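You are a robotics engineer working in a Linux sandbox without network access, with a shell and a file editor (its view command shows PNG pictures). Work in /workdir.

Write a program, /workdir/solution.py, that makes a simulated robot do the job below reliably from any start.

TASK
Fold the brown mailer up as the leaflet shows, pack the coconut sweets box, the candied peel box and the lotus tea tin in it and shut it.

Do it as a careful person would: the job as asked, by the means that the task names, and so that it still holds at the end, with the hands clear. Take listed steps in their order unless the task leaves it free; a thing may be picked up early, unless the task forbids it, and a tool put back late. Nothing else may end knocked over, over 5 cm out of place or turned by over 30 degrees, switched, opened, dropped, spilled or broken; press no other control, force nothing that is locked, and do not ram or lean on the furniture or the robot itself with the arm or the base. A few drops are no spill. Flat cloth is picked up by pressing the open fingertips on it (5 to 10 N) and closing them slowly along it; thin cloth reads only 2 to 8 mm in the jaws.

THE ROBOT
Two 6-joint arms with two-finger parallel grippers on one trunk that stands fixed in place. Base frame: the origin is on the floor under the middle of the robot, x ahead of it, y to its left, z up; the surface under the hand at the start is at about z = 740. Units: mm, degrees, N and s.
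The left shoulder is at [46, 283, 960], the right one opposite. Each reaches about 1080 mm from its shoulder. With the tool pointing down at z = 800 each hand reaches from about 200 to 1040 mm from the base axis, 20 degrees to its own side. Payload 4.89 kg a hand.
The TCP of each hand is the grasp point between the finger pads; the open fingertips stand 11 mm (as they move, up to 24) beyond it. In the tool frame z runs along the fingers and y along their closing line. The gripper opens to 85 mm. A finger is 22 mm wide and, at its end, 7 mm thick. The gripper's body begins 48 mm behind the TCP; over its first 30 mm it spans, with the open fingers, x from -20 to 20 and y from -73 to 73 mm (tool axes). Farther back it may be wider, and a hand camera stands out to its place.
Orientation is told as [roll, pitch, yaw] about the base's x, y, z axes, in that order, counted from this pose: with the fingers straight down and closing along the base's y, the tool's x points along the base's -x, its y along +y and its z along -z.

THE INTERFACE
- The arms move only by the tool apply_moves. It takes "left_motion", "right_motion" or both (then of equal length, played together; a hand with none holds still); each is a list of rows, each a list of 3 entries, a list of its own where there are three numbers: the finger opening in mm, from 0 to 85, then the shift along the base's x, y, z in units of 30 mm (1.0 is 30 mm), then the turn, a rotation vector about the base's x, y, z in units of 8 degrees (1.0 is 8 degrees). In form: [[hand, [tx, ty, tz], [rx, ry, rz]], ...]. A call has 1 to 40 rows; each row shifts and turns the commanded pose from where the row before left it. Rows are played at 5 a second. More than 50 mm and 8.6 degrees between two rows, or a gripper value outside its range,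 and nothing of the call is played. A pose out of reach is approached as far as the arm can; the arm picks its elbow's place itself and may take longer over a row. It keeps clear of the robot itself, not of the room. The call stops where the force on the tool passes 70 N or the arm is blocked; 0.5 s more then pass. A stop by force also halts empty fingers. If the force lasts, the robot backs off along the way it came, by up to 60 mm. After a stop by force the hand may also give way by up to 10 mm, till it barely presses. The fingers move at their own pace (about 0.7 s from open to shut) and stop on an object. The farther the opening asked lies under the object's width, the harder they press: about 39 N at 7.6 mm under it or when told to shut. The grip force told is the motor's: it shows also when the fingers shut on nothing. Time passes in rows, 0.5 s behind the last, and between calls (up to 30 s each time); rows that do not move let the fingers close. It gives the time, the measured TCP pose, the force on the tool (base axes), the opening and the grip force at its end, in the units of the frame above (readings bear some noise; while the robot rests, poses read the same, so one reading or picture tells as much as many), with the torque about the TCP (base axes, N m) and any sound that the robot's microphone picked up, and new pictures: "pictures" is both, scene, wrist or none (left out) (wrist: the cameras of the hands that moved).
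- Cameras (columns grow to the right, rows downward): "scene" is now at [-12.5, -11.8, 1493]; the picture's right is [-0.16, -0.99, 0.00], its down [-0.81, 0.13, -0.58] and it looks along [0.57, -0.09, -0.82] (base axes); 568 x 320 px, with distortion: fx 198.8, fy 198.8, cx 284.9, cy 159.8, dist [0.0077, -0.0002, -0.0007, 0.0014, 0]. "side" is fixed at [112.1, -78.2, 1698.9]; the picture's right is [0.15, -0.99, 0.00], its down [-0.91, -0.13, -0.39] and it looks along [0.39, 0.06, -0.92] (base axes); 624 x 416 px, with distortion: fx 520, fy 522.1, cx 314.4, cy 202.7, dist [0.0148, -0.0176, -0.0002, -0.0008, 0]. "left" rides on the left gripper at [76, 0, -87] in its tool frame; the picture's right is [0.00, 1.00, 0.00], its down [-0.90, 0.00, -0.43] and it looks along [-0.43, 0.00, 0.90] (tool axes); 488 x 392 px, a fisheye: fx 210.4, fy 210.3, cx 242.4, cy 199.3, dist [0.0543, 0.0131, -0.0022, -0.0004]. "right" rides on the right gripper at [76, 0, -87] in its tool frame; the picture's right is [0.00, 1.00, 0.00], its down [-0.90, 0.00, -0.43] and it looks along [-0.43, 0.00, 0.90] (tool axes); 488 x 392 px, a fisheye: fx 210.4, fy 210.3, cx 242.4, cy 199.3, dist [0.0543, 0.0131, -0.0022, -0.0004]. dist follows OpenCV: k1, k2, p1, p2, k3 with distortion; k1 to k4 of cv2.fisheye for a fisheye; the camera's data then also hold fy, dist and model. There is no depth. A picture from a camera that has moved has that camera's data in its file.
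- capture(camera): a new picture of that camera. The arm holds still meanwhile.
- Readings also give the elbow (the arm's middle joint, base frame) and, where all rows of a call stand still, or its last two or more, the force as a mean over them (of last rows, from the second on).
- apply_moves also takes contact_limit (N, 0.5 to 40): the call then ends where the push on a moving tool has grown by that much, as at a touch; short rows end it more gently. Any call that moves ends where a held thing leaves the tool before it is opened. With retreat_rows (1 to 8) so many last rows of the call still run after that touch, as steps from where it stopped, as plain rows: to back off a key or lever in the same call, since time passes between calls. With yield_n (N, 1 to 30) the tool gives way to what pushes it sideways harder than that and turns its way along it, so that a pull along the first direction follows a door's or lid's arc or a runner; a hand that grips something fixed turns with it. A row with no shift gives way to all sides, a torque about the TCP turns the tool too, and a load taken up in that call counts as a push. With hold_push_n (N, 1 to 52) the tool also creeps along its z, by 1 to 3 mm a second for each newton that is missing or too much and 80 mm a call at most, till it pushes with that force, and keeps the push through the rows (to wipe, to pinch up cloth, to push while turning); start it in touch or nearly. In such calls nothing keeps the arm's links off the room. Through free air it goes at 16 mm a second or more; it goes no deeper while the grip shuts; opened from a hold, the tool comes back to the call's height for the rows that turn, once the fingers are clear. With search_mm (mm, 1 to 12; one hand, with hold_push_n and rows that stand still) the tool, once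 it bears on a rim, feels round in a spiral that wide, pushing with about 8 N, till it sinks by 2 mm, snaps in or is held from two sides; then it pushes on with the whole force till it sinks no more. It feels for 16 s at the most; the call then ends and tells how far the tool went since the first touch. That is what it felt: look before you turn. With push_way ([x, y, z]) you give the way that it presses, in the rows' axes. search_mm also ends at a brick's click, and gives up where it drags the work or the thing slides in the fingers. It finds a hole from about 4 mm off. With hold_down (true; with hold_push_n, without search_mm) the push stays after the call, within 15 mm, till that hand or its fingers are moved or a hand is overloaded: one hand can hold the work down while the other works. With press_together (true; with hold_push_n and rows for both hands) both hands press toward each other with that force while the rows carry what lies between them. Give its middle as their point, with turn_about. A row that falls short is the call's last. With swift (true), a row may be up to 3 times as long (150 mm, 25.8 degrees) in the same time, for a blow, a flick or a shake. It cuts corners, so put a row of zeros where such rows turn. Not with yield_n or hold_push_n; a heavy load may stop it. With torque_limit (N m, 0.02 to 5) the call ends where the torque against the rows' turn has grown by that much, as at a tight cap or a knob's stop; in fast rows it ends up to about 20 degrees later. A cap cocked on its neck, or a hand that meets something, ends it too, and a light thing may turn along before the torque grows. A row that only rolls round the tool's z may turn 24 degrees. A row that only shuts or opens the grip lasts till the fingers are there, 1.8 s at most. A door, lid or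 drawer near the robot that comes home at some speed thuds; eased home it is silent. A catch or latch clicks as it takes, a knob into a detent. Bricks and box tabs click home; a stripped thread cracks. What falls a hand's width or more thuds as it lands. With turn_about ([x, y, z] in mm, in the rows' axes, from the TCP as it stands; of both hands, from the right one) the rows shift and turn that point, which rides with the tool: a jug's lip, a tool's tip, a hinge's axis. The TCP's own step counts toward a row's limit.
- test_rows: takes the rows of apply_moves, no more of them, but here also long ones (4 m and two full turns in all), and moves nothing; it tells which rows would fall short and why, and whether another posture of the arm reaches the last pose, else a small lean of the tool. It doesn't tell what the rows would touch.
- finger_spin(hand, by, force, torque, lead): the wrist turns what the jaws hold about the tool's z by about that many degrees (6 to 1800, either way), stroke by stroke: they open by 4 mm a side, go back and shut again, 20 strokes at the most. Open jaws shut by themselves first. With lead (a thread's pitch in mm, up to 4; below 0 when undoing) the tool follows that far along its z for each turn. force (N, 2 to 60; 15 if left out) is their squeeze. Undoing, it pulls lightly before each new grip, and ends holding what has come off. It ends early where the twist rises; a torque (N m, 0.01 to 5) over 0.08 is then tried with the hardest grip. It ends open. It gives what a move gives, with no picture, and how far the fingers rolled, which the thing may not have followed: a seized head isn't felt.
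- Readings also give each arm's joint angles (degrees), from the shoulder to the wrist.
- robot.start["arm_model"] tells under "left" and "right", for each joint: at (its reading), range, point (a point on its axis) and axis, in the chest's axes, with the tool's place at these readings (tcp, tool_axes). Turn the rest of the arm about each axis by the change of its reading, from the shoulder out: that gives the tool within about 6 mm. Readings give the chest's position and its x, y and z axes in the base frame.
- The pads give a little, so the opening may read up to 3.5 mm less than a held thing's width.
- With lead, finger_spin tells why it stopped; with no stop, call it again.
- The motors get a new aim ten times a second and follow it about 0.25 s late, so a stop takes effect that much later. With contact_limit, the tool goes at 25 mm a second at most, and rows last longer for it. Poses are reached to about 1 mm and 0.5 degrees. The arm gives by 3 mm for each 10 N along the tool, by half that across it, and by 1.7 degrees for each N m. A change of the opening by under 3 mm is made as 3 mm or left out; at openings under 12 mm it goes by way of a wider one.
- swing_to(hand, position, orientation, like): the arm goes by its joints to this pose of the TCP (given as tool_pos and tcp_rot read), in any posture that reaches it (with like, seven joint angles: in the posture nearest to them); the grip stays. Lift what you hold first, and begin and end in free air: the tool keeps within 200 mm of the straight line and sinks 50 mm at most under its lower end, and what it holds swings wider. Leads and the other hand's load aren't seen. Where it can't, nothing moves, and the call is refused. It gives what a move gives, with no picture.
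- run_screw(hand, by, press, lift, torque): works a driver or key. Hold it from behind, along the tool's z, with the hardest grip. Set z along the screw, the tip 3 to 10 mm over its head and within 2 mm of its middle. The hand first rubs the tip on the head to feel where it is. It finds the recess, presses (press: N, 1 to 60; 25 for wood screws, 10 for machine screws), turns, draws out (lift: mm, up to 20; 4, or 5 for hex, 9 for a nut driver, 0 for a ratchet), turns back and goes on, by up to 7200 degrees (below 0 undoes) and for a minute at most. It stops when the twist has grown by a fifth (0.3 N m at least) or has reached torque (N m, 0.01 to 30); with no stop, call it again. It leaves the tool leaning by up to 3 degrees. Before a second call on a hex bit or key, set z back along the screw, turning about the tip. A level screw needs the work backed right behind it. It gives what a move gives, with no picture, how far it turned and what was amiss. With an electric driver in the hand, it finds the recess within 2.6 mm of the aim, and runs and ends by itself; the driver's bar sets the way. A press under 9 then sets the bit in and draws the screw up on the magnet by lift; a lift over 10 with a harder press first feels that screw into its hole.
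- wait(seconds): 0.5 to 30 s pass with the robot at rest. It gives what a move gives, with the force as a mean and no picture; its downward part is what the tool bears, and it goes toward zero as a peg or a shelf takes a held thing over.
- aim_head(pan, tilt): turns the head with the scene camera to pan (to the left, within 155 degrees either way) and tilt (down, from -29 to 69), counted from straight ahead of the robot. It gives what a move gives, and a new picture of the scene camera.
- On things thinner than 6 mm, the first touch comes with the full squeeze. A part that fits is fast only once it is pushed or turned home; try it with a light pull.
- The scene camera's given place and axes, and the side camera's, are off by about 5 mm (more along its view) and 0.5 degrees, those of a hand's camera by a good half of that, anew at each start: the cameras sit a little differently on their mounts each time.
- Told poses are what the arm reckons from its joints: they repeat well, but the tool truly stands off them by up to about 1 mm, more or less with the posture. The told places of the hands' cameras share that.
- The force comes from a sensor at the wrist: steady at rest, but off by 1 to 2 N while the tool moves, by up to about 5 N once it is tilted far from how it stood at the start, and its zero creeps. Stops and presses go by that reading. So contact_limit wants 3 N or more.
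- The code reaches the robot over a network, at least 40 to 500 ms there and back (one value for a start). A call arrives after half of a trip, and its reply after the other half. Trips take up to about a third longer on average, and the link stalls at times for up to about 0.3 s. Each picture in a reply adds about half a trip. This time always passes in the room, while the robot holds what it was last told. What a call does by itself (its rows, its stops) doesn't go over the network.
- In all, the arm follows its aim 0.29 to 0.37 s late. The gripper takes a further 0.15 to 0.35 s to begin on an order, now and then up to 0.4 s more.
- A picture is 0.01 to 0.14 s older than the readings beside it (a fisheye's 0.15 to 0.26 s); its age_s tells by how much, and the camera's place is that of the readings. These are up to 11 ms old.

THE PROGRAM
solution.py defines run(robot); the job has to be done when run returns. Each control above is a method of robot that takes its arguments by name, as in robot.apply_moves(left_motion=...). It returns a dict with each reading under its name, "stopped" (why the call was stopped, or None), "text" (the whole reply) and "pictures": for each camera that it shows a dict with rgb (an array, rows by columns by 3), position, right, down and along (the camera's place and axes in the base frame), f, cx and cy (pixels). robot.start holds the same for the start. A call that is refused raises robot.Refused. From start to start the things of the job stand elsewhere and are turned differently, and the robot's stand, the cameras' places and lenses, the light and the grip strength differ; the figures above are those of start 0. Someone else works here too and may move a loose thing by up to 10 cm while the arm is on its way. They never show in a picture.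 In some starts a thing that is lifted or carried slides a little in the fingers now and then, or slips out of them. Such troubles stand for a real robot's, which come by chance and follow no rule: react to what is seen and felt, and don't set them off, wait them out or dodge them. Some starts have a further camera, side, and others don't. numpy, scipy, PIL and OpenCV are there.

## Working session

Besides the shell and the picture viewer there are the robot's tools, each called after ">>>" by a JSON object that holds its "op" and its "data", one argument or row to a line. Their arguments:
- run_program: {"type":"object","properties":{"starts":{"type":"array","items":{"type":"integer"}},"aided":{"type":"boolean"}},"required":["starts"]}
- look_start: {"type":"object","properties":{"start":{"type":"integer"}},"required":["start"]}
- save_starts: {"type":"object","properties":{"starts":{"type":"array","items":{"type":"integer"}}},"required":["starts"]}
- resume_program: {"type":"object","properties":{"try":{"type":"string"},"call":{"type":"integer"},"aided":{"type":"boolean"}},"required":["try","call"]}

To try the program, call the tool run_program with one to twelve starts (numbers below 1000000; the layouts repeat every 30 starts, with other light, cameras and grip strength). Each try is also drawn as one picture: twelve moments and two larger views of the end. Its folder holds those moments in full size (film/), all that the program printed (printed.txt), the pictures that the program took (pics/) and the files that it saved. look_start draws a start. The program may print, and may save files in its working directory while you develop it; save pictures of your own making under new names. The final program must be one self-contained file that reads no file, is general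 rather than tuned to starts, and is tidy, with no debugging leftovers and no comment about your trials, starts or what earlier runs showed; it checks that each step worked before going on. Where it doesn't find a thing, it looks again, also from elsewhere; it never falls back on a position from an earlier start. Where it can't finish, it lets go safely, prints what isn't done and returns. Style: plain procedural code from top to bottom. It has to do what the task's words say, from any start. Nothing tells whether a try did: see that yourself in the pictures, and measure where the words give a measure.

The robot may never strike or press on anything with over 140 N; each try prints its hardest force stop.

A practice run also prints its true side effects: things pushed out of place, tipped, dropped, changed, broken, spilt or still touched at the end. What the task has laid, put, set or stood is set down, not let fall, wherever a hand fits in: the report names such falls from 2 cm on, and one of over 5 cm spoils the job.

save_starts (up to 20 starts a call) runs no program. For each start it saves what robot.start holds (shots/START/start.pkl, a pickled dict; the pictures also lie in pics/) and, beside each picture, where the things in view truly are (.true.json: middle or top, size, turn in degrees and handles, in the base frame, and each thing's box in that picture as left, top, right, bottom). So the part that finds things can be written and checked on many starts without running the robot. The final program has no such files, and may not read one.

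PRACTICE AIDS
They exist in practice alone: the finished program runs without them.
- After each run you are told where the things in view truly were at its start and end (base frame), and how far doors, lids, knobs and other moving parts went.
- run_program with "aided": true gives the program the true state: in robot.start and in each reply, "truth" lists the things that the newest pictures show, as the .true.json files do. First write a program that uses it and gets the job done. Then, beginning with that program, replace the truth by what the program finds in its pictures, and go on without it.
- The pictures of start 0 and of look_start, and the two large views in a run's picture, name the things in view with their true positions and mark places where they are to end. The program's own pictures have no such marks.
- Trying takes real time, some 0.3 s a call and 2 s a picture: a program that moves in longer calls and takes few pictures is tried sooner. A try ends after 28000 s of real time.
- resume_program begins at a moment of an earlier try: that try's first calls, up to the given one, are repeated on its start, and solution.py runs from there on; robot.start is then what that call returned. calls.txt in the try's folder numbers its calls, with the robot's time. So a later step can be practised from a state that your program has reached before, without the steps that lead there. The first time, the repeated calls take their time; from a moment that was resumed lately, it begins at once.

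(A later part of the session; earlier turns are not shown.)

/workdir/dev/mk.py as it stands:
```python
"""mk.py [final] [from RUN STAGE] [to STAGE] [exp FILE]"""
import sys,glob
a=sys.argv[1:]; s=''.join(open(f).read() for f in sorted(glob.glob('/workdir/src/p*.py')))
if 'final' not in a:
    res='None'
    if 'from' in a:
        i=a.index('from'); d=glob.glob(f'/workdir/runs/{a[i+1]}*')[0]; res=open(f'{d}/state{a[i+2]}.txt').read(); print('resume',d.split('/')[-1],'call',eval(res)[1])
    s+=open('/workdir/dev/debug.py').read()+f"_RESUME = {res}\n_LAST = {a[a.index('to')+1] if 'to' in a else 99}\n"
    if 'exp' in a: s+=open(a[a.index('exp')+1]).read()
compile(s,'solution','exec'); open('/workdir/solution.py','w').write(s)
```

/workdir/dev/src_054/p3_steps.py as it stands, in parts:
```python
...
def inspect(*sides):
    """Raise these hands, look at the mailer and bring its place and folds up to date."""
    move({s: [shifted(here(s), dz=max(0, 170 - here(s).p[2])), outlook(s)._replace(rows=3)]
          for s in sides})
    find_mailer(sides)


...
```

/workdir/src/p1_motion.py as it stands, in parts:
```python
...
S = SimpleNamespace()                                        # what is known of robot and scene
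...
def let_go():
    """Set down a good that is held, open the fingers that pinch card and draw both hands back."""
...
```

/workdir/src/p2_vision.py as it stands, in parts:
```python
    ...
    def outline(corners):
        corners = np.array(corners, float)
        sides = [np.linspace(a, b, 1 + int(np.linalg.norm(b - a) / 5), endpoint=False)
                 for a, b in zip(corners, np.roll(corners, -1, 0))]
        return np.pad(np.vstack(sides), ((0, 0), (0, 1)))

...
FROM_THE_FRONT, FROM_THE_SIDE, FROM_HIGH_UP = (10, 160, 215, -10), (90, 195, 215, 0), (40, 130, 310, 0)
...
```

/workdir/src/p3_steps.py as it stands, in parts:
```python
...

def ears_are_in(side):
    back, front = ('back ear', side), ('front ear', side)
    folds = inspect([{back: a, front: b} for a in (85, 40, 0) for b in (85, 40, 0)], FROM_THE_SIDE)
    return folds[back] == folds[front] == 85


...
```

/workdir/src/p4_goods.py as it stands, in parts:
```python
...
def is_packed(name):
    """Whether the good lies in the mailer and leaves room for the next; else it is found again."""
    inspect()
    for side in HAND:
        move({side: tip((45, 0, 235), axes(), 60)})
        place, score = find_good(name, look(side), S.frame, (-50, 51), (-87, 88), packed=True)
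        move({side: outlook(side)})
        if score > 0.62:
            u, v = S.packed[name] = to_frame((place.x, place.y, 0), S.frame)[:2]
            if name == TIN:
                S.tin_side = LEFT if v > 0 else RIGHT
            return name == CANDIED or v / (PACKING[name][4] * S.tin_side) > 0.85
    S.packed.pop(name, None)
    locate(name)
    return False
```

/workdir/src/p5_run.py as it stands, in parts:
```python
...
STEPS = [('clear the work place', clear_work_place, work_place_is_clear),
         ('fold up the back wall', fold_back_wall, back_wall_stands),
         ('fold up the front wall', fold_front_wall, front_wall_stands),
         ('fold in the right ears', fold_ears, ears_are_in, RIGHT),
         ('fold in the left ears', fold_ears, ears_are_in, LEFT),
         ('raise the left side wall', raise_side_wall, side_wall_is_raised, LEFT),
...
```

View /workdir/v/a.png

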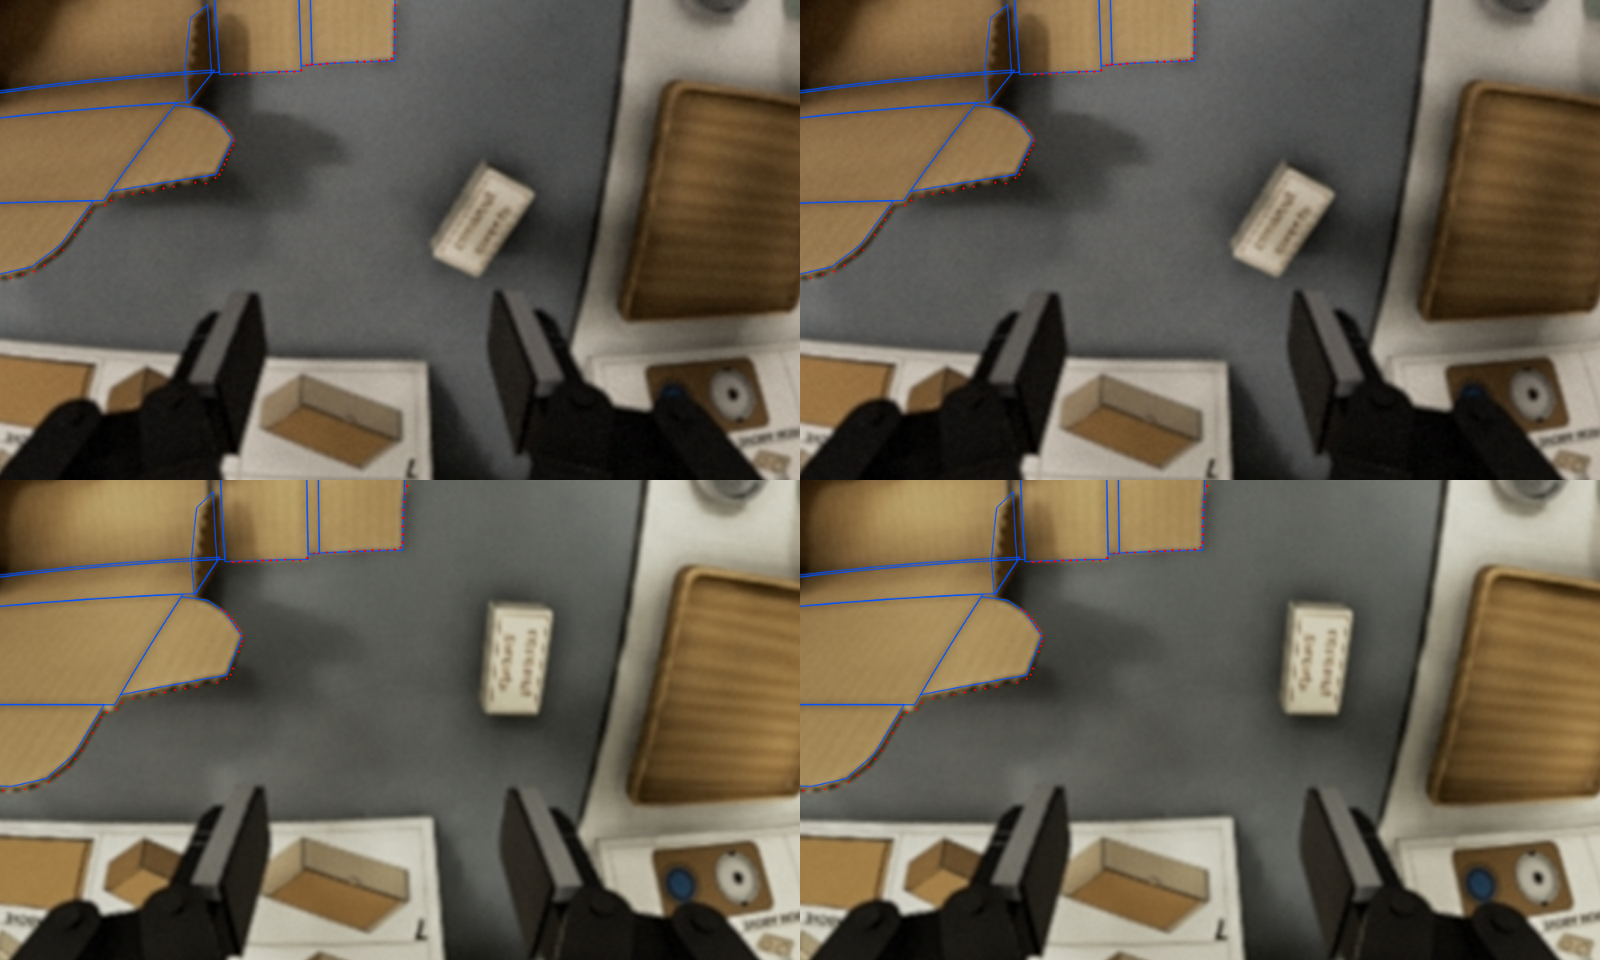

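```bash
cd /workdir && python3 - <<'E'
p='/workdir/src/p3_steps.py'; s=open(p).read()
a='''def ears_are_in(side):
    back, front = ('back ear', side), ('front ear', side)
    folds = inspect([{back: a, front: b} for a in (85, 40, 0) for b in (85, 40, 0)], FROM_THE_SIDE)
'''
b='''def ears_are_in(side):
    """Neither ear stands out any more beyond the mailer's outline."""
    back, front = ('back ear', side), ('front ear', side)
    folds = inspect([{back: a, front: b} for a in (85, 10, -5) for b in (85, 10, -5)], FROM_THE_SIDE)
'''
assert a in s; open(p,'w').write(s.replace(a,b))
p='/workdir/src/p4_goods.py'; s=open(p).read()
a="        if score > 0.62:\n            u, v = S.packed"; assert a in s
open(p,'w').write(s.replace(a,"        if score > 0.58:\n            u, v = S.packed"))
E
python3 dev/mk.py
```

```text
(no output)
```

>>> {"op": "run_program", "data": {
  "starts": [44,45,46,47,48,49,50,51,52,53],
  "aided": true
}}

```text
start 44: the program ran to its end; ended at 693 s after 353 calls; force stops 0; side effects: none; picture: runs/056_start44/film.png
truly, at the start (base frame, mm): brown mailer middle [385.0, -138.0, 741.0], turned -86.0 degrees; coconut sweets box middle [622.0, 51.0, 751.0], turned 67.0 degrees; brown mailer inside top [389.0, -138.0, 743.0], turned -86.0 degrees; candied peel box middle [618.0, -266.0, 750.0], turned 59.0 degrees; lotus tea tin middle [667.0, -345.0, 752.0], turned -10.0 degrees; filter housing middle [496.0, -478.0, 807.0], turned -90.0 degrees; filter housing middle [601.0, -478.0, 807.0], turned -90.0 degrees; filter housing middle [391.0, -478.0, 807.0], turned -90.0 degrees; yellow end piece middle [481.0, -558.0, 747.0], turned -90.0 degrees; yellow end piece middle [571.0, -558.0, 747.0], turned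 -90.0 degrees; yellow end piece middle [391.0, -558.0, 747.0], turned -90.0 degrees; brown mailer left lid wing middle [528.0, -27.0, 741.0], turned to 0.0 degrees (shut 90.0, open 0.0); red sealing ring middle [454.0, -684.0, 760.0], turned -90.0 degrees; brown mailer left back ear middle [451.0, -22.0, 741.0], turned to 0.0 degrees (shut 90.0, open 0.0); brown mailer left inner wall middle [373.0, 41.0, 741.0], turned to 0.0 degrees (shut 90.0, open 0.0); black gasket middle [372.0, -684.0, 760.0], turned -90.0 degrees
truly, at the end (base frame, mm): brown mailer middle [511.0, -93.0, 741.0], turned -87.0 degrees; coconut sweets box middle [513.0, -42.0, 754.0], turned -5.0 degrees; brown mailer inside top [515.0, -93.0, 743.0], turned -87.0 degrees; candied peel box middle [515.0, -98.0, 753.0], turned 2.0 degrees; lotus tea tin middle [533.0, -146.0, 755.0], turned -23.0 degrees; brown mailer left wall top middle [506.0, -3.0, 794.0], turned to 91.4 degrees (shut 90.0, open 0.0); brown mailer right wall top middle [515.0, -183.0, 794.0], turned to 92.5 degrees (shut 90.0, open 0.0); brown mailer left lid wing middle [508.0, -13.0, 773.0], turned to 94.6 degrees (shut 90.0, open 0.0); brown mailer left outer wall middle [506.0, 0.0, 768.0], turned to 89.5 degrees (shut 90.0, open 0.0); brown mailer right lid wing middle [515.0, -173.0, 773.0], turned to 94.5 degrees (shut 90.0, open 0.0); brown mailer right outer wall middle [515.0, -187.0, 768.0], turned to 89.5 degrees (shut 90.0, open 0.0); brown mailer left inner wall middle [507.0, -7.0, 769.0], turned to 87.9 degrees (shut 90.0, open 0.0); brown mailer left back ear middle [534.0, -2.0, 766.0], turned to 89.4 degrees (shut 90.0, open 0.0); brown mailer right inner wall middle [515.0, -179.0, 769.0], turned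 to 86.7 degrees (shut 90.0, open 0.0); brown mailer right front ear middle [486.0, -184.0, 767.0], turned to 89.4 degrees (shut 90.0, open 0.0); brown mailer left front ear middle [478.0, -4.0, 767.0], turned to 89.4 degrees (shut 90.0, open 0.0)
truly, parts that move: brown mailer left lid wing turns from 90 (shut) to 0 (open) degrees: 0 at the start, -1 to 160.4 on the way, 94.6 at the end; brown mailer left back ear turns from 90 (shut) to 0 (open) degrees: 0 at the start, -27.8 to 142.3 on the way, 89.4 at the end; brown mailer left inner wall turns from 90 (shut) to 0 (open) degrees: 0 at the start, 0 to 99.6 on the way, 87.9 at the end; brown mailer tuck flap turns from 90 (shut) to 0 (open) degrees: -0 at the start, -0 to 116.7 on the way, 88.1 at the end; brown mailer lid turns from 90 (shut) to 0 (open) degrees: -0 at the start, -17.1 to 91.4 on the way, 91.4 at the end; brown mailer right lid wing turns from 90 (shut) to 0 (open) degrees: 0 at the start, 0 to 160.2 on the way, 94.5 at the end; brown mailer back wall turns from 90 (shut) to 0 (open) degrees: -0 at the start, -0 to 148.2 on the way, 91.4 at the end; brown mailer right back ear turns from 90 (shut) to 0 (open) degrees: 0 at the start, -27.8 to 140.2 on the way, 89.4 at the end

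start 45: the program ran to its end; ended at 710 s after 395 calls; force stops 0; side effects: none; picture: runs/056_start45/film.png
truly, at the start (base frame, mm): brown mailer middle [419.0, 3.0, 741.0], turned -67.0 degrees; coconut sweets box middle [457.0, 258.0, 751.0], turned -75.0 degrees; brown mailer inside top [423.0, 5.0, 743.0], turned -67.0 degrees; candied peel box middle [618.0, -170.0, 750.0], turned -152.0 degrees; lotus tea tin middle [481.0, -275.0, 752.0], turned 102.0 degrees; filter housing middle [601.0, -378.0, 807.0], turned -90.0 degrees; filter housing middle [496.0, -378.0, 807.0], turned -90.0 degrees; bamboo tray middle [563.0, 466.0, 750.0], turned -90.0 degrees; brown mailer tuck flap middle [622.0, 88.0, 741.0], turned to -0.0 degrees (shut 90.0, open 0.0); leaflet middle [796.0, 571.0, 873.0], turned -90.0 degrees; brown mailer left lid wing middle [518.0, 154.0, 741.0], turned to 0.0 degrees (shut 90.0, open 0.0); yellow end piece middle [571.0, -458.0, 747.0], turned -90.0 degrees; leaflet middle [797.0, 6.0, 873.0], turned -89.0 degrees; filter housing middle [391.0, -378.0, 807.0], turned -90.0 degrees; brown mailer right inner wall middle [488.0, -162.0, 741.0], turned to 0.0 degrees (shut 90.0, open 0.0); brown mailer lid middle [557.0, 61.0, 741.0], turned to -0.0 degrees (shut 90.0, open 0.0)
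truly, at the end (base frame, mm): brown mailer middle [484.0, 6.0, 741.0], turned -85.0 degrees; coconut sweets box middle [484.0, 59.0, 754.0], turned 0.0 degrees; brown mailer inside top [488.0, 7.0, 743.0], turned -85.0 degrees; candied peel box middle [484.0, 0.0, 753.0], turned -174.0 degrees; lotus tea tin middle [513.0, -51.0, 755.0], turned 161.0 degrees; brown mailer left wall top middle [477.0, 96.0, 794.0], turned to 91.0 degrees (shut 90.0, open 0.0); brown mailer right wall top middle [491.0, -84.0, 794.0], turned to 92.7 degrees (shut 90.0, open 0.0); brown mailer left lid wing middle [479.0, 87.0, 773.0], turned to 94.0 degrees (shut 90.0, open 0.0); brown mailer right lid wing middle [492.0, -76.0, 773.0], turned to 89.0 degrees (shut 90.0, open 0.0); brown mailer left outer wall middle [477.0, 100.0, 768.0], turned to 89.5 degrees (shut 90.0, open 0.0); brown mailer right outer wall middle [492.0, -87.0, 768.0], turned to 89.5 degrees (shut 90.0, open 0.0); brown mailer left inner wall middle [478.0, 92.0, 769.0], turned to 88.3 degrees (shut 90.0, open 0.0); brown mailer left back ear middle [504.0, 98.0, 766.0], turned to 89.4 degrees (shut 90.0, open 0.0); brown mailer right inner wall middle [491.0, -80.0, 768.0], turned to 86.6 degrees (shut 90.0, open 0.0); brown mailer right front ear middle [463.0, -86.0, 767.0], turned to 89.4 degrees (shut 90.0, open 0.0); brown mailer right back ear middle [519.0, -81.0, 766.0], turned to 89.4 degrees (shut 90.0, open 0.0)
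truly, parts that move: brown mailer tuck flap turns from 90 (shut) to 0 (open) degrees: -0 at the start, -0.3 to 115.6 on the way, 88 at the end; brown mailer left lid wing turns from 90 (shut) to 0 (open) degrees: 0 at the start, -1.3 to 159.4 on the way, 94 at the end; brown mailer right inner wall turns from 90 (shut) to 0 (open) degrees: 0 at the start, 0 to 99.4 on the way, 86.6 at the end; brown mailer lid turns from 90 (shut) to 0 (open) degrees: -0 at the start, -18.2 to 91.5 on the way, 91.5 at the end; brown mailer right lid wing turns from 90 (shut) to 0 (open) degrees: 0 at the start, 0 to 159.5 on the way, 89 at the end; brown mailer right back ear turns from 90 (shut) to 0 (open) degrees: 0 at the start, -27.1 to 141.8 on the way, 89.4 at the end; brown mailer right wall top turns from 90 (shut) to 0 (open) degrees: -0 at the start, -0 to 98.6 on the way, 92.7 at the end; brown mailer right outer wall turns from 90 (shut) to 0 (open) degrees: -0 at the start, -0 to 90.4 on the way, 89.5 at the end

start 46: the program ran to its end; ended at 662 s after 346 calls; force stops 0; side effects: none; picture: runs/056_start46/film.png
truly, at the start (base frame, mm): brown mailer middle [525.0, -68.0, 741.0], turned -109.0 degrees; coconut sweets box middle [701.0, 119.0, 751.0], turned 36.0 degrees; brown mailer inside top [529.0, -69.0, 743.0], turned -109.0 degrees; candied peel box middle [513.0, -394.0, 750.0], turned 54.0 degrees; lotus tea tin middle [724.0, -375.0, 752.0], turned 103.0 degrees; filter housing middle [596.0, -478.0, 807.0], turned -90.0 degrees; filter housing middle [491.0, -478.0, 807.0], turned -90.0 degrees; brown mailer left inner wall middle [583.0, 102.0, 741.0], turned to -0.0 degrees (shut 90.0, open 0.0); brown mailer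 left wall top middle [574.0, 74.0, 741.0], turned to -0.0 degrees (shut 90.0, open 0.0); brown mailer left back ear middle [631.0, 14.0, 741.0], turned to 0.0 degrees (shut 90.0, open 0.0); brown mailer left outer wall middle [564.0, 46.0, 741.0], turned to -0.0 degrees (shut 90.0, open 0.0); filter housing middle [701.0, -478.0, 807.0], turned -90.0 degrees; brown mailer left lid wing middle [700.0, -20.0, 741.0], turned to 0.0 degrees (shut 90.0, open 0.0); brown mailer left front ear middle [491.0, 61.0, 741.0], turned to -0.0 degrees (shut 90.0, open 0.0); brown mailer right inner wall middle [468.0, -237.0, 741.0], turned to 0.0 degrees (shut 90.0, open 0.0); brown mailer right back ear middle [560.0, -197.0, 741.0], turned to 0.0 degrees (shut 90.0, open 0.0)
truly, at the end (base frame, mm): brown mailer middle [527.0, -94.0, 741.0], turned -85.0 degrees; coconut sweets box middle [528.0, -42.0, 754.0], turned 1.0 degrees; brown mailer inside top [531.0, -93.0, 743.0], turned -85.0 degrees; candied peel box middle [530.0, -98.0, 753.0], turned -175.0 degrees; lotus tea tin middle [551.0, -145.0, 755.0], turned 142.0 degrees; brown mailer left wall top middle [519.0, -4.0, 794.0], turned to 90.9 degrees (shut 90.0, open 0.0); brown mailer right wall top middle [535.0, -184.0, 794.0], turned to 91.8 degrees (shut 90.0, open 0.0); brown mailer left lid wing middle [521.0, -14.0, 773.0], turned to 95.8 degrees (shut 90.0, open 0.0); brown mailer right lid wing middle [535.0, -174.0, 773.0], turned to 93.2 degrees (shut 90.0, open 0.0); brown mailer left outer wall middle [519.0, 0.0, 768.0], turned to 89.5 degrees (shut 90.0, open 0.0); brown mailer right outer wall middle [536.0, -187.0, 768.0], turned to 89.5 degrees (shut 90.0, open 0.0); brown mailer left inner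 wall middle [520.0, -8.0, 769.0], turned to 88.3 degrees (shut 90.0, open 0.0); brown mailer right inner wall middle [535.0, -180.0, 769.0], turned to 87.4 degrees (shut 90.0, open 0.0); brown mailer left back ear middle [547.0, -1.0, 766.0], turned to 89.4 degrees (shut 90.0, open 0.0); brown mailer right front ear middle [507.0, -186.0, 767.0], turned to 89.4 degrees (shut 90.0, open 0.0); brown mailer right back ear middle [563.0, -181.0, 766.0], turned to 89.4 degrees (shut 90.0, open 0.0)
truly, parts that move: brown mailer left inner wall turns from 90 (shut) to 0 (open) degrees: -0 at the start, -0 to 103 on the way, 88.3 at the end; brown mailer left wall top turns from 90 (shut) to 0 (open) degrees: -0 at the start, -0.5 to 91.2 on the way, 90.9 at the end; brown mailer left back ear turns from 90 (shut) to 0 (open) degrees: 0 at the start, -25.9 to 139.1 on the way, 89.4 at the end; brown mailer left outer wall turns from 90 (shut) to 0 (open) degrees: -0 at the start, -0.3 to 90.5 on the way, 89.5 at the end; brown mailer left lid wing turns from 90 (shut) to 0 (open) degrees: 0 at the start, -1.3 to 162.6 on the way, 95.8 at the end; brown mailer left front ear turns from 90 (shut) to 0 (open) degrees: -0 at the start, -8.6 to 148.7 on the way, 89.4 at the end; brown mailer right inner wall turns from 90 (shut) to 0 (open) degrees: 0 at the start, 0 to 108.9 on the way, 87.4 at the end; brown mailer right back ear turns from 90 (shut) to 0 (open) degrees: 0 at the start, -25.9 to 139.8 on the way, 89.4 at the end

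start 47: the program ran to its end; ended at 813 s after 392 calls; force stops 0; side effects: none; picture: runs/056_start47/film.png
truly, at the start (base frame, mm): brown mailer middle [437.0, 51.0, 741.0], turned -112.0 degrees; coconut sweets box middle [615.0, 318.0, 751.0], turned 44.0 degrees; brown mailer inside top [441.0, 49.0, 743.0], turned -112.0 degrees; candied peel box middle [396.0, -201.0, 750.0], turned 160.0 degrees; lotus tea tin middle [623.0, -178.0, 752.0], turned 33.0 degrees; filter housing middle [601.0, -328.0, 807.0], turned -90.0 degrees; brown mailer left inner wall middle [504.0, 217.0, 741.0], turned to -0.0 degrees (shut 90.0, open 0.0); brown mailer left wall top middle [494.0, 190.0, 741.0], turned to -0.0 degrees (shut 90.0, open 0.0); brown mailer left back ear middle [547.0, 126.0, 741.0], turned to 0.0 degrees (shut 90.0, open 0.0); filter housing middle [496.0, -328.0, 807.0], turned -90.0 degrees; brown mailer left outer wall middle [482.0, 162.0, 741.0], turned to -0.0 degrees (shut 90.0, open 0.0); leaflet middle [785.0, 77.0, 873.0], turned -89.0 degrees; brown mailer left lid wing middle [614.0, 88.0, 741.0], turned to 0.0 degrees (shut 90.0, open 0.0); brown mailer left front ear middle [410.0, 182.0, 741.0], turned to -0.0 degrees (shut 90.0, open 0.0); yellow end piece middle [571.0, -408.0, 747.0], turned -90.0 degrees; brown mailer back wall middle [507.0, 22.0, 741.0], turned to -0.0 degrees (shut 90.0, open 0.0)
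truly, at the end (base frame, mm): brown mailer middle [512.0, 61.0, 741.0], turned -86.0 degrees; coconut sweets box middle [512.0, 114.0, 754.0], turned -2.0 degrees; brown mailer inside top [516.0, 61.0, 743.0], turned -86.0 degrees; candied peel box middle [517.0, 56.0, 753.0], turned -178.0 degrees; lotus tea tin middle [535.0, 8.0, 755.0], turned 36.0 degrees; brown mailer left wall top middle [506.0, 151.0, 794.0], turned to 92.6 degrees (shut 90.0, open 0.0); brown mailer right wall top middle [517.0, -29.0, 794.0], turned to 91.5 degrees (shut 90.0, open 0.0); brown mailer left lid wing middle [508.0, 141.0, 773.0], turned to 95.5 degrees (shut 90.0, open 0.0); brown mailer left outer wall middle [506.0, 154.0, 768.0], turned to 89.5 degrees (shut 90.0, open 0.0); brown mailer right lid wing middle [518.0, -20.0, 773.0], turned to 93.4 degrees (shut 90.0, open 0.0); brown mailer right outer wall middle [518.0, -32.0, 768.0], turned to 89.5 degrees (shut 90.0, open 0.0); brown mailer left inner wall middle [506.0, 147.0, 768.0], turned to 86.6 degrees (shut 90.0, open 0.0); brown mailer left back ear middle [533.0, 153.0, 766.0], turned to 89.4 degrees (shut 90.0, open 0.0); brown mailer right inner wall middle [517.0, -25.0, 769.0], turned to 87.7 degrees (shut 90.0, open 0.0); brown mailer right front ear middle [489.0, -31.0, 767.0], turned to 89.4 degrees (shut 90.0, open 0.0); brown mailer left front ear middle [478.0, 149.0, 767.0], turned to 89.4 degrees (shut 90.0, open 0.0)
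truly, parts that move: brown mailer left inner wall turns from 90 (shut) to 0 (open) degrees: -0 at the start, -0 to 107.8 on the way, 86.6 at the end; brown mailer left wall top turns from 90 (shut) to 0 (open) degrees: -0 at the start, -0.6 to 93 on the way, 92.6 at the end; brown mailer left back ear turns from 90 (shut) to 0 (open) degrees: 0 at the start, -25.2 to 140.7 on the way, 89.4 at the end; brown mailer left outer wall turns from 90 (shut) to 0 (open) degrees: -0 at the start, -1.3 to 90.4 on the way, 89.5 at the end; brown mailer left lid wing turns from 90 (shut) to 0 (open) degrees: 0 at the start, -1.7 to 161.9 on the way, 95.5 at the end; brown mailer left front ear turns from 90 (shut) to 0 (open) degrees: -0 at the start, -12.8 to 141.4 on the way, 89.4 at the end; brown mailer back wall turns from 90 (shut) to 0 (open) degrees: -0 at the start, -0 to 147 on the way, 91.4 at the end; brown mailer right lid wing turns from 90 (shut) to 0 (open) degrees: 0 at the start, 0 to 158.4 on the way, 93.4 at the end

start 48: the program ran to its end; ended at 658 s after 342 calls; force stops 0; side effects: none; picture: runs/056_start48/film.png
truly, at the start (base frame, mm): brown mailer middle [540.0, -3.0, 741.0], turned -85.0 degrees; coconut sweets box middle [555.0, 256.0, 751.0], turned -157.0 degrees; brown mailer inside top [544.0, -3.0, 743.0], turned -85.0 degrees; candied peel box middle [684.0, -214.0, 750.0], turned 1.0 degrees; lotus tea tin middle [780.0, -280.0, 752.0], turned 128.0 degrees; filter housing middle [701.0, -378.0, 807.0], turned -90.0 degrees; filter housing middle [596.0, -378.0, 807.0], turned -90.0 degrees; brown mailer left wall top middle [527.0, 146.0, 741.0], turned to -0.0 degrees (shut 90.0, open 0.0); brown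 mailer left inner wall middle [524.0, 175.0, 741.0], turned to -0.0 degrees (shut 90.0, open 0.0); brown mailer left outer wall middle [529.0, 117.0, 741.0], turned to -0.0 degrees (shut 90.0, open 0.0); filter housing middle [491.0, -378.0, 807.0], turned -90.0 degrees; brown mailer left back ear middle [604.0, 114.0, 741.0], turned to 0.0 degrees (shut 90.0, open 0.0); brown mailer left front ear middle [456.0, 101.0, 741.0], turned to -0.0 degrees (shut 90.0, open 0.0); brown mailer left lid wing middle [680.0, 111.0, 741.0], turned to 0.0 degrees (shut 90.0, open 0.0); brown mailer back wall middle [615.0, 4.0, 741.0], turned to -0.0 degrees (shut 90.0, open 0.0); brown mailer front wall middle [465.0, -10.0, 741.0], turned to 0.0 degrees (shut 90.0, open 0.0)
truly, at the end (base frame, mm): brown mailer middle [531.0, 11.0, 741.0], turned -85.0 degrees; coconut sweets box middle [531.0, 64.0, 754.0], turned -177.0 degrees; brown mailer inside top [535.0, 11.0, 743.0], turned -85.0 degrees; candied peel box middle [535.0, 5.0, 753.0], turned 5.0 degrees; lotus tea tin middle [557.0, -41.0, 755.0], turned 121.0 degrees; brown mailer left wall top middle [523.0, 101.0, 794.0], turned to 92.4 degrees (shut 90.0, open 0.0); brown mailer right wall top middle [540.0, -79.0, 794.0], turned to 92.8 degrees (shut 90.0, open 0.0); brown mailer left lid wing middle [524.0, 92.0, 773.0], turned to 92.2 degrees (shut 90.0, open 0.0); brown mailer left outer wall middle [522.0, 104.0, 768.0], turned to 89.5 degrees (shut 90.0, open 0.0); brown mailer right lid wing middle [539.0, -69.0, 773.0], turned to 95.1 degrees (shut 90.0, open 0.0); brown mailer right outer wall middle [540.0, -82.0, 768.0], turned to 89.5 degrees (shut 90.0, open 0.0); brown mailer left inner wall middle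 [523.0, 97.0, 769.0], turned to 86.8 degrees (shut 90.0, open 0.0); brown mailer left back ear middle [550.0, 103.0, 766.0], turned to 89.4 degrees (shut 90.0, open 0.0); brown mailer right inner wall middle [539.0, -75.0, 768.0], turned to 86.4 degrees (shut 90.0, open 0.0); brown mailer right front ear middle [511.0, -82.0, 767.0], turned to 89.4 degrees (shut 90.0, open 0.0); brown mailer right back ear middle [567.0, -76.0, 766.0], turned to 89.4 degrees (shut 90.0, open 0.0)
truly, parts that move: brown mailer left wall top turns from 90 (shut) to 0 (open) degrees: -0 at the start, -0.6 to 93.3 on the way, 92.4 at the end; brown mailer left inner wall turns from 90 (shut) to 0 (open) degrees: -0 at the start, -0 to 102.6 on the way, 86.8 at the end; brown mailer left outer wall turns from 90 (shut) to 0 (open) degrees: -0 at the start, -0 to 90.5 on the way, 89.5 at the end; brown mailer left back ear turns from 90 (shut) to 0 (open) degrees: 0 at the start, -24 to 143.7 on the way, 89.4 at the end; brown mailer left front ear turns from 90 (shut) to 0 (open) degrees: -0 at the start, -4.2 to 145.3 on the way, 89.4 at the end; brown mailer left lid wing turns from 90 (shut) to 0 (open) degrees: 0 at the start, 0 to 156.6 on the way, 92.2 at the end; brown mailer back wall turns from 90 (shut) to 0 (open) degrees: -0 at the start, -0 to 146.6 on the way, 91.4 at the end; brown mailer front wall turns from 90 (shut) to 0 (open) degrees: 0 at the start, -2.4 to 136.7 on the way, 89.1 at the end

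start 49: the program ran to its end; ended at 794 s after 436 calls; force stops 0; side effects: none; picture: runs/056_start49/film.png
truly, at the start (base frame, mm): brown mailer middle [463.0, 5.0, 741.0], turned -69.0 degrees; coconut sweets box middle [492.0, 251.0, 751.0], turned 128.0 degrees; brown mailer inside top [467.0, 6.0, 743.0], turned -69.0 degrees; candied peel box middle [459.0, -238.0, 750.0], turned 146.0 degrees; lotus tea tin middle [569.0, -263.0, 752.0], turned 150.0 degrees; filter housing middle [546.0, -378.0, 807.0], turned -90.0 degrees; filter housing middle [441.0, -378.0, 807.0], turned -90.0 degrees; filter housing middle [651.0, -378.0, 807.0], turned -90.0 degrees; yellow end piece middle [531.0, -458.0, 747.0], turned -90.0 degrees; yellow end piece middle [441.0, -458.0, 747.0], turned -90.0 degrees; brown mailer right inner wall middle [528.0, -162.0, 741.0], turned to 0.0 degrees (shut 90.0, open 0.0); yellow end piece middle [621.0, -458.0, 747.0], turned -90.0 degrees; brown mailer right wall top middle [518.0, -135.0, 741.0], turned to -0.0 degrees (shut 90.0, open 0.0); brown mailer right front ear middle [434.0, -125.0, 741.0], turned to -0.0 degrees (shut 90.0, open 0.0); bamboo tray middle [613.0, 466.0, 750.0], turned -90.0 degrees; brown mailer right outer wall middle [507.0, -107.0, 741.0], turned to -0.0 degrees (shut 90.0, open 0.0)
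truly, at the end (base frame, mm): brown mailer middle [510.0, 9.0, 741.0], turned -84.0 degrees; coconut sweets box middle [509.0, 62.0, 754.0], turned -179.0 degrees; brown mailer inside top [514.0, 10.0, 743.0], turned -84.0 degrees; candied peel box middle [517.0, 6.0, 753.0], turned -174.0 degrees; lotus tea tin middle [534.0, -41.0, 755.0], turned -175.0 degrees; brown mailer right wall top middle [519.0, -81.0, 794.0], turned to 92.1 degrees (shut 90.0, open 0.0); brown mailer left wall top middle [500.0, 99.0, 794.0], turned to 90.7 degrees (shut 90.0, open 0.0); brown mailer right lid wing middle [519.0, -71.0, 773.0], turned to 94.3 degrees (shut 90.0, open 0.0); brown mailer right outer wall middle [519.0, -84.0, 768.0], turned to 89.5 degrees (shut 90.0, open 0.0); brown mailer left lid wing middle [502.0, 90.0, 773.0], turned to 93.0 degrees (shut 90.0, open 0.0); brown mailer left outer wall middle [500.0, 102.0, 768.0], turned to 89.5 degrees (shut 90.0, open 0.0); brown mailer right inner wall middle [519.0, -77.0, 769.0], turned to 87.1 degrees (shut 90.0, open 0.0); brown mailer left inner wall middle [501.0, 95.0, 769.0], turned to 88.6 degrees (shut 90.0, open 0.0); brown mailer left back ear middle [528.0, 102.0, 766.0], turned to 89.4 degrees (shut 90.0, open 0.0); brown mailer right front ear middle [491.0, -83.0, 767.0], turned to 89.4 degrees (shut 90.0, open 0.0); brown mailer right back ear middle [546.0, -78.0, 766.0], turned to 89.4 degrees (shut 90.0, open 0.0)
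truly, parts that move: brown mailer right inner wall turns from 90 (shut) to 0 (open) degrees: 0 at the start, 0 to 108.8 on the way, 87.1 at the end; brown mailer right wall top turns from 90 (shut) to 0 (open) degrees: -0 at the start, -0 to 98.4 on the way, 92.1 at the end; brown mailer right front ear turns from 90 (shut) to 0 (open) degrees: -0 at the start, -13.8 to 143.9 on the way, 89.4 at the end; brown mailer right outer wall turns from 90 (shut) to 0 (open) degrees: -0 at the start, -0 to 90.4 on the way, 89.5 at the end; brown mailer tuck flap turns from 90 (shut) to 0 (open) degrees: -0 at the start, -0 to 116.4 on the way, 88 at the end; brown mailer left lid wing turns from 90 (shut) to 0 (open) degrees: 0 at the start, -0.6 to 157.9 on the way, 93 at the end; brown mailer lid turns from 90 (shut) to 0 (open) degrees: -0 at the start, -16.8 to 91.5 on the way, 91.4 at the end; brown mailer right back ear turns from 90 (shut) to 0 (open) degrees: 0 at the start, -24.3 to 140.5 on the way, 89.4 at the end

start 50: the program ran to its end; ended at 736 s after 357 calls; force stops 0; side effects: none; picture: runs/056_start50/film.png
truly, at the start (base frame, mm): brown mailer middle [532.0, 163.0, 741.0], turned -68.0 degrees; coconut sweets box middle [733.0, 373.0, 751.0], turned -133.0 degrees; brown mailer inside top [535.0, 164.0, 743.0], turned -68.0 degrees; candied peel box middle [521.0, -159.0, 750.0], turned -114.0 degrees; lotus tea tin middle [652.0, -98.0, 752.0], turned -158.0 degrees; brown mailer left inner wall middle [464.0, 328.0, 741.0], turned to -0.0 degrees (shut 90.0, open 0.0); brown mailer left wall top middle [475.0, 302.0, 741.0], turned to -0.0 degrees (shut 90.0, open 0.0); filter housing middle [491.0, -278.0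, 807.0], turned -90.0 degrees; brown mailer left outer wall middle [486.0, 274.0, 741.0], turned to -0.0 degrees (shut 90.0, open 0.0); filter housing middle [596.0, -278.0, 807.0], turned -90.0 degrees; brown mailer left back ear middle [558.0, 294.0, 741.0], turned to 0.0 degrees (shut 90.0, open 0.0); brown mailer left front ear middle [421.0, 238.0, 741.0], turned to -0.0 degrees (shut 90.0, open 0.0); brown mailer left lid wing middle [632.0, 313.0, 741.0], turned to 0.0 degrees (shut 90.0, open 0.0); drip plate middle [493.0, 501.0, 747.0], turned -90.0 degrees; domed lid middle [383.0, 488.0, 758.0], turned -90.0 degrees; filter housing middle [701.0, -278.0, 807.0], turned -90.0 degrees
truly, at the end (base frame, mm): brown mailer middle [528.0, 106.0, 741.0], turned -85.0 degrees; coconut sweets box middle [532.0, 158.0, 754.0], turned 170.0 degrees; brown mailer inside top [532.0, 106.0, 743.0], turned -85.0 degrees; candied peel box middle [532.0, 100.0, 753.0], turned -176.0 degrees; lotus tea tin middle [550.0, 54.0, 755.0], turned -154.0 degrees; brown mailer left wall top middle [521.0, 195.0, 795.0], turned to 90.4 degrees (shut 90.0, open 0.0); brown mailer right wall top middle [536.0, 16.0, 795.0], turned to 87.1 degrees (shut 90.0, open 0.0); brown mailer left lid wing middle [523.0, 186.0, 773.0], turned to 92.8 degrees (shut 90.0, open 0.0); brown mailer left outer wall middle [521.0, 199.0, 768.0], turned to 89.5 degrees (shut 90.0, open 0.0); brown mailer right lid wing middle [536.0, 25.0, 773.0], turned to 94.6 degrees (shut 90.0, open 0.0); brown mailer right outer wall middle [536.0, 12.0, 768.0], turned to 89.5 degrees (shut 90.0, open 0.0); brown mailer left inner wall middle [521.0, 192.0, 769.0], turned to 88.8 degrees (shut 90.0, open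 0.0); brown mailer right inner wall middle [535.0, 19.0, 769.0], turned to 92.1 degrees (shut 90.0, open 0.0); brown mailer left back ear middle [548.0, 198.0, 766.0], turned to 89.4 degrees (shut 90.0, open 0.0); brown mailer right front ear middle [508.0, 13.0, 767.0], turned to 89.4 degrees (shut 90.0, open 0.0); brown mailer right back ear middle [563.0, 18.0, 766.0], turned to 89.4 degrees (shut 90.0, open 0.0)
truly, parts that move: brown mailer left inner wall turns from 90 (shut) to 0 (open) degrees: -0 at the start, -0 to 110.1 on the way, 88.8 at the end; brown mailer left wall top turns from 90 (shut) to 0 (open) degrees: -0 at the start, -0.6 to 94.6 on the way, 90.4 at the end; brown mailer left outer wall turns from 90 (shut) to 0 (open) degrees: -0 at the start, -0.1 to 90.4 on the way, 89.5 at the end; brown mailer left back ear turns from 90 (shut) to 0 (open) degrees: 0 at the start, -23.9 to 142.7 on the way, 89.4 at the end; brown mailer left front ear turns from 90 (shut) to 0 (open) degrees: -0 at the start, -5.6 to 146.8 on the way, 89.4 at the end; brown mailer left lid wing turns from 90 (shut) to 0 (open) degrees: 0 at the start, -1.1 to 160.5 on the way, 92.8 at the end; brown mailer back wall turns from 90 (shut) to 0 (open) degrees: -0 at the start, -0 to 146.6 on the way, 91.3 at the end; brown mailer right back ear turns from 90 (shut) to 0 (open) degrees: 0 at the start, -23.9 to 140.3 on the way, 89.4 at the end

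start 51: the program ran to its end; ended at 15 s after 14 calls; force stops 0; side effects: none; picture: runs/056_start51/film.png
truly, at the start (base frame, mm): brown mailer middle [489.0, 15.0, 741.0], turned -64.0 degrees; coconut sweets box middle [665.0, 279.0, 751.0], turned -148.0 degrees; brown mailer inside top [492.0, 17.0, 743.0], turned -64.0 degrees; candied peel box middle [476.0, -251.0, 750.0], turned -66.0 degrees; lotus tea tin middle [713.0, -262.0, 752.0], turned -129.0 degrees; filter housing middle [651.0, -378.0, 807.0], turned -90.0 degrees; filter housing middle [546.0, -378.0, 807.0], turned -90.0 degrees; brown mailer left lid wing middle [578.0, 172.0, 741.0], turned to 0.0 degrees (shut 90.0, open 0.0); brown mailer left back ear middle [506.0, 148.0, 741.0], turned to 0.0 degrees (shut 90.0, open 0.0); filter housing middle [441.0, -378.0, 807.0], turned -90.0 degrees; brown mailer left inner wall middle [410.0, 176.0, 741.0], turned to -0.0 degrees (shut 90.0, open 0.0); brown mailer left wall top middle [422.0, 150.0, 741.0], turned to -0.0 degrees (shut 90.0, open 0.0); brown mailer left outer wall middle [436.0, 123.0, 741.0], turned to -0.0 degrees (shut 90.0, open 0.0); brown mailer lid middle [623.0, 81.0, 741.0], turned to -0.0 degrees (shut 90.0, open 0.0); brown mailer tuck flap middle [686.0, 113.0, 741.0], turned to -0.0 degrees (shut 90.0, open 0.0); drip plate middle [443.0, 401.0, 747.0], turned -90.0 degrees
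truly, at the end (base frame, mm): brown mailer middle [489.0, 15.0, 741.0], turned -64.0 degrees; coconut sweets box middle [665.0, 279.0, 751.0], turned -148.0 degrees; brown mailer inside top [492.0, 17.0, 743.0], turned -64.0 degrees; candied peel box middle [476.0, -251.0, 750.0], turned -66.0 degrees; lotus tea tin middle [713.0, -262.0, 752.0], turned -129.0 degrees; leaflet middle [837.0, 35.0, 873.0], turned -91.0 degrees; brown mailer tuck flap middle [686.0, 113.0, 741.0], turned to -0.0 degrees (shut 90.0, open 0.0); filter housing middle [651.0, -378.0, 807.0], turned -90.0 degrees; brown mailer lid middle [623.0, 81.0, 741.0], turned to -0.0 degrees (shut 90.0, open 0.0); brown mailer right lid wing middle [668.0, -9.0, 741.0], turned to 0.0 degrees (shut 90.0, open 0.0); brown mailer left lid wing middle [578.0, 172.0, 741.0], turned to 0.0 degrees (shut 90.0, open 0.0); brown mailer right back ear middle [604.0, -51.0, 741.0], turned to 0.0 degrees (shut 90.0, open 0.0); brown mailer right inner wall middle [568.0, -145.0, 741.0], turned to 0.0 degrees (shut 90.0, open 0.0); brown mailer right wall top middle [555.0, -119.0, 741.0], turned to -0.0 degrees (shut 90.0, open 0.0); filter housing middle [546.0, -378.0, 807.0], turned -90.0 degrees; brown mailer right outer wall middle [542.0, -92.0, 741.0], turned to -0.0 degrees (shut 90.0, open 0.0)
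truly, parts that move: brown mailer left lid wing turns from 90 (shut) to 0 (open) degrees: 0 at the start, 0 to 0 on the way, 0 at the end; brown mailer left back ear turns from 90 (shut) to 0 (open) degrees: 0 at the start, 0 to 0 on the way, 0 at the end; brown mailer left inner wall turns from 90 (shut) to 0 (open) degrees: -0 at the start, -0 to -0 on the way, -0 at the end; brown mailer left wall top turns from 90 (shut) to 0 (open) degrees: -0 at the start, -0 to -0 on the way, -0 at the end; brown mailer left outer wall turns from 90 (shut) to 0 (open) degrees: -0 at the start, -0 to -0 on the way, -0 at the end; brown mailer lid turns from 90 (shut) to 0 (open) degrees: -0 at the start, -0 to -0 on the way, -0 at the end; brown mailer tuck flap turns from 90 (shut) to 0 (open) degrees: -0 at the start, -0 to -0 on the way, -0 at the end; brown mailer right inner wall turns from 90 (shut) to 0 (open) degrees: 0 at the start, 0 to 0 on the way, 0 at the end

start 52: the program ran to its end; ended at 821 s after 386 calls; force stops 0; side effects: none; picture: runs/056_start52/film.png
truly, at the start (base frame, mm): brown mailer middle [472.0, 62.0, 741.0], turned -90.0 degrees; coconut sweets box middle [584.0, 263.0, 751.0], turned -98.0 degrees; brown mailer inside top [476.0, 62.0, 743.0], turned -90.0 degrees; candied peel box middle [430.0, -229.0, 750.0], turned 89.0 degrees; lotus tea tin middle [684.0, -155.0, 752.0], turned -23.0 degrees; filter housing middle [651.0, -328.0, 807.0], turned -90.0 degrees; filter housing middle [546.0, -328.0, 807.0], turned -90.0 degrees; filter housing middle [441.0, -328.0, 807.0], turned -90.0 degrees; yellow end piece middle [621.0, -408.0, 747.0], turned -90.0 degrees; yellow end piece middle [531.0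, -408.0, 747.0], turned -90.0 degrees; brown mailer left lid wing middle [622.0, 163.0, 741.0], turned to 0.0 degrees (shut 90.0, open 0.0); brown mailer left back ear middle [546.0, 173.0, 741.0], turned to 0.0 degrees (shut 90.0, open 0.0); brown mailer right inner wall middle [472.0, -117.0, 741.0], turned to 0.0 degrees (shut 90.0, open 0.0); brown mailer left inner wall middle [471.0, 241.0, 741.0], turned to -0.0 degrees (shut 90.0, open 0.0); brown mailer right lid wing middle [622.0, -39.0, 741.0], turned to 0.0 degrees (shut 90.0, open 0.0); yellow end piece middle [441.0, -408.0, 747.0], turned -90.0 degrees
truly, at the end (base frame, mm): brown mailer middle [510.0, 55.0, 741.0], turned -84.0 degrees; coconut sweets box middle [507.0, 108.0, 754.0], turned -3.0 degrees; brown mailer inside top [514.0, 55.0, 743.0], turned -84.0 degrees; candied peel box middle [513.0, 51.0, 753.0], turned -175.0 degrees; lotus tea tin middle [532.0, 3.0, 755.0], turned -21.0 degrees; brown mailer left wall top middle [501.0, 145.0, 794.0], turned to 93.9 degrees (shut 90.0, open 0.0); brown mailer right wall top middle [519.0, -35.0, 794.0], turned to 93.3 degrees (shut 90.0, open 0.0); brown mailer left lid wing middle [503.0, 136.0, 773.0], turned to 93.2 degrees (shut 90.0, open 0.0); brown mailer left outer wall middle [500.0, 148.0, 768.0], turned to 89.5 degrees (shut 90.0, open 0.0); brown mailer right lid wing middle [518.0, -25.0, 773.0], turned to 96.0 degrees (shut 90.0, open 0.0); brown mailer right outer wall middle [519.0, -38.0, 768.0], turned to 89.5 degrees (shut 90.0, open 0.0); brown mailer left inner wall middle [501.0, 141.0, 768.0], turned to 85.3 degrees (shut 90.0, open 0.0); brown mailer left back ear middle [528.0, 147.0, 766.0], turned to 89.4 degrees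 (shut 90.0, open 0.0); brown mailer right inner wall middle [518.0, -31.0, 768.0], turned to 85.9 degrees (shut 90.0, open 0.0); brown mailer right front ear middle [490.0, -38.0, 767.0], turned to 89.4 degrees (shut 90.0, open 0.0); brown mailer right back ear middle [546.0, -32.0, 766.0], turned to 89.4 degrees (shut 90.0, open 0.0)
truly, parts that move: brown mailer left lid wing turns from 90 (shut) to 0 (open) degrees: 0 at the start, -1.1 to 157.8 on the way, 93.2 at the end; brown mailer left back ear turns from 90 (shut) to 0 (open) degrees: 0 at the start, -25 to 141.1 on the way, 89.4 at the end; brown mailer right inner wall turns from 90 (shut) to 0 (open) degrees: 0 at the start, 0 to 99.8 on the way, 85.9 at the end; brown mailer left inner wall turns from 90 (shut) to 0 (open) degrees: -0 at the start, -0 to 101.5 on the way, 85.3 at the end; brown mailer right lid wing turns from 90 (shut) to 0 (open) degrees: 0 at the start, 0 to 162.4 on the way, 96 at the end; brown mailer lid turns from 90 (shut) to 0 (open) degrees: -0 at the start, -18.3 to 91.5 on the way, 91.4 at the end; brown mailer tuck flap turns from 90 (shut) to 0 (open) degrees: -0 at the start, -0.1 to 120.1 on the way, 88.1 at the end; brown mailer back wall turns from 90 (shut) to 0 (open) degrees: -0 at the start, -0 to 146.9 on the way, 91.4 at the end

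start 53: the program ran to its end; ended at 845 s after 408 calls; force stops 0; side effects: none; picture: runs/056_start53/film.png
truly, at the start (base frame, mm): brown mailer middle [488.0, -7.0, 741.0], turned -76.0 degrees; coconut sweets box middle [436.0, 235.0, 751.0], turned -6.0 degrees; brown mailer inside top [492.0, -6.0, 743.0], turned -76.0 degrees; candied peel box middle [487.0, -282.0, 750.0], turned -120.0 degrees; lotus tea tin middle [687.0, -229.0, 752.0], turned 28.0 degrees; filter housing middle [651.0, -378.0, 807.0], turned -90.0 degrees; filter housing middle [546.0, -378.0, 807.0], turned -90.0 degrees; brown mailer left lid wing middle [609.0, 128.0, 741.0], turned to 0.0 degrees (shut 90.0, open 0.0); brown mailer left back ear middle [533.0, 119.0, 741.0], turned to 0.0 degrees (shut 90.0, open 0.0); filter housing middle [441.0, -378.0, 807.0], turned -90.0 degrees; yellow end piece middle [621.0, -458.0, 747.0], turned -90.0 degrees; brown mailer left inner wall middle [444.0, 166.0, 741.0], turned to -0.0 degrees (shut 90.0, open 0.0); brown mailer left wall top middle [451.0, 138.0, 741.0], turned to -0.0 degrees (shut 90.0, open 0.0); brown mailer left outer wall middle [459.0, 109.0, 741.0], turned to -0.0 degrees (shut 90.0, open 0.0); brown mailer lid middle [633.0, 30.0, 741.0], turned to -0.0 degrees (shut 90.0, open 0.0); yellow end piece middle [531.0, -458.0, 747.0], turned -90.0 degrees
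truly, at the end (base frame, mm): brown mailer middle [512.0, 9.0, 741.0], turned -86.0 degrees; coconut sweets box middle [513.0, 62.0, 754.0], turned 0.0 degrees; brown mailer inside top [516.0, 9.0, 743.0], turned -86.0 degrees; candied peel box middle [518.0, 4.0, 753.0], turned -177.0 degrees; lotus tea tin middle [534.0, -44.0, 755.0], turned 31.0 degrees; brown mailer left wall top middle [506.0, 99.0, 794.0], turned to 92.1 degrees (shut 90.0, open 0.0); brown mailer right wall top middle [519.0, -81.0, 795.0], turned to 88.4 degrees (shut 90.0, open 0.0); brown mailer left lid wing middle [507.0, 90.0, 773.0], turned to 93.3 degrees (shut 90.0, open 0.0); brown mailer left outer wall middle [505.0, 102.0, 768.0], turned to 89.5 degrees (shut 90.0, open 0.0); brown mailer right lid wing middle [519.0, -71.0, 773.0], turned to 93.5 degrees (shut 90.0, open 0.0); brown mailer right outer wall middle [519.0, -84.0, 768.0], turned to 89.5 degrees (shut 90.0, open 0.0); brown mailer left inner wall middle [506.0, 95.0, 769.0], turned to 87.1 degrees (shut 90.0, open 0.0); brown mailer left back ear middle [533.0, 101.0, 766.0], turned to 89.4 degrees (shut 90.0, open 0.0); brown mailer right inner wall middle [518.0, -77.0, 769.0], turned to 90.8 degrees (shut 90.0, open 0.0); brown mailer right front ear middle [490.0, -83.0, 767.0], turned to 89.4 degrees (shut 90.0, open 0.0); brown mailer left front ear middle [477.0, 97.0, 767.0], turned to 89.4 degrees (shut 90.0, open 0.0)
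truly, parts that move: brown mailer left lid wing turns from 90 (shut) to 0 (open) degrees: 0 at the start, -0.8 to 158.1 on the way, 93.3 at the end; brown mailer left back ear turns from 90 (shut) to 0 (open) degrees: 0 at the start, -23.2 to 141.1 on the way, 89.4 at the end; brown mailer left inner wall turns from 90 (shut) to 0 (open) degrees: -0 at the start, -0 to 103.6 on the way, 87.1 at the end; brown mailer left wall top turns from 90 (shut) to 0 (open) degrees: -0 at the start, -0.6 to 92.5 on the way, 92.1 at the end; brown mailer left outer wall turns from 90 (shut) to 0 (open) degrees: -0 at the start, -1.4 to 90.5 on the way, 89.5 at the end; brown mailer lid turns from 90 (shut) to 0 (open) degrees: -0 at the start, -17.6 to 91.4 on the way, 91.4 at the end; brown mailer right back ear turns from 90 (shut) to 0 (open) degrees: 0 at the start, -23.2 to 139.2 on the way, 89.4 at the end; brown mailer right lid wing turns from 90 (shut) to 0 (open) degrees: 0 at the start, 0 to 158.3 on the way, 93.5 at the end
```

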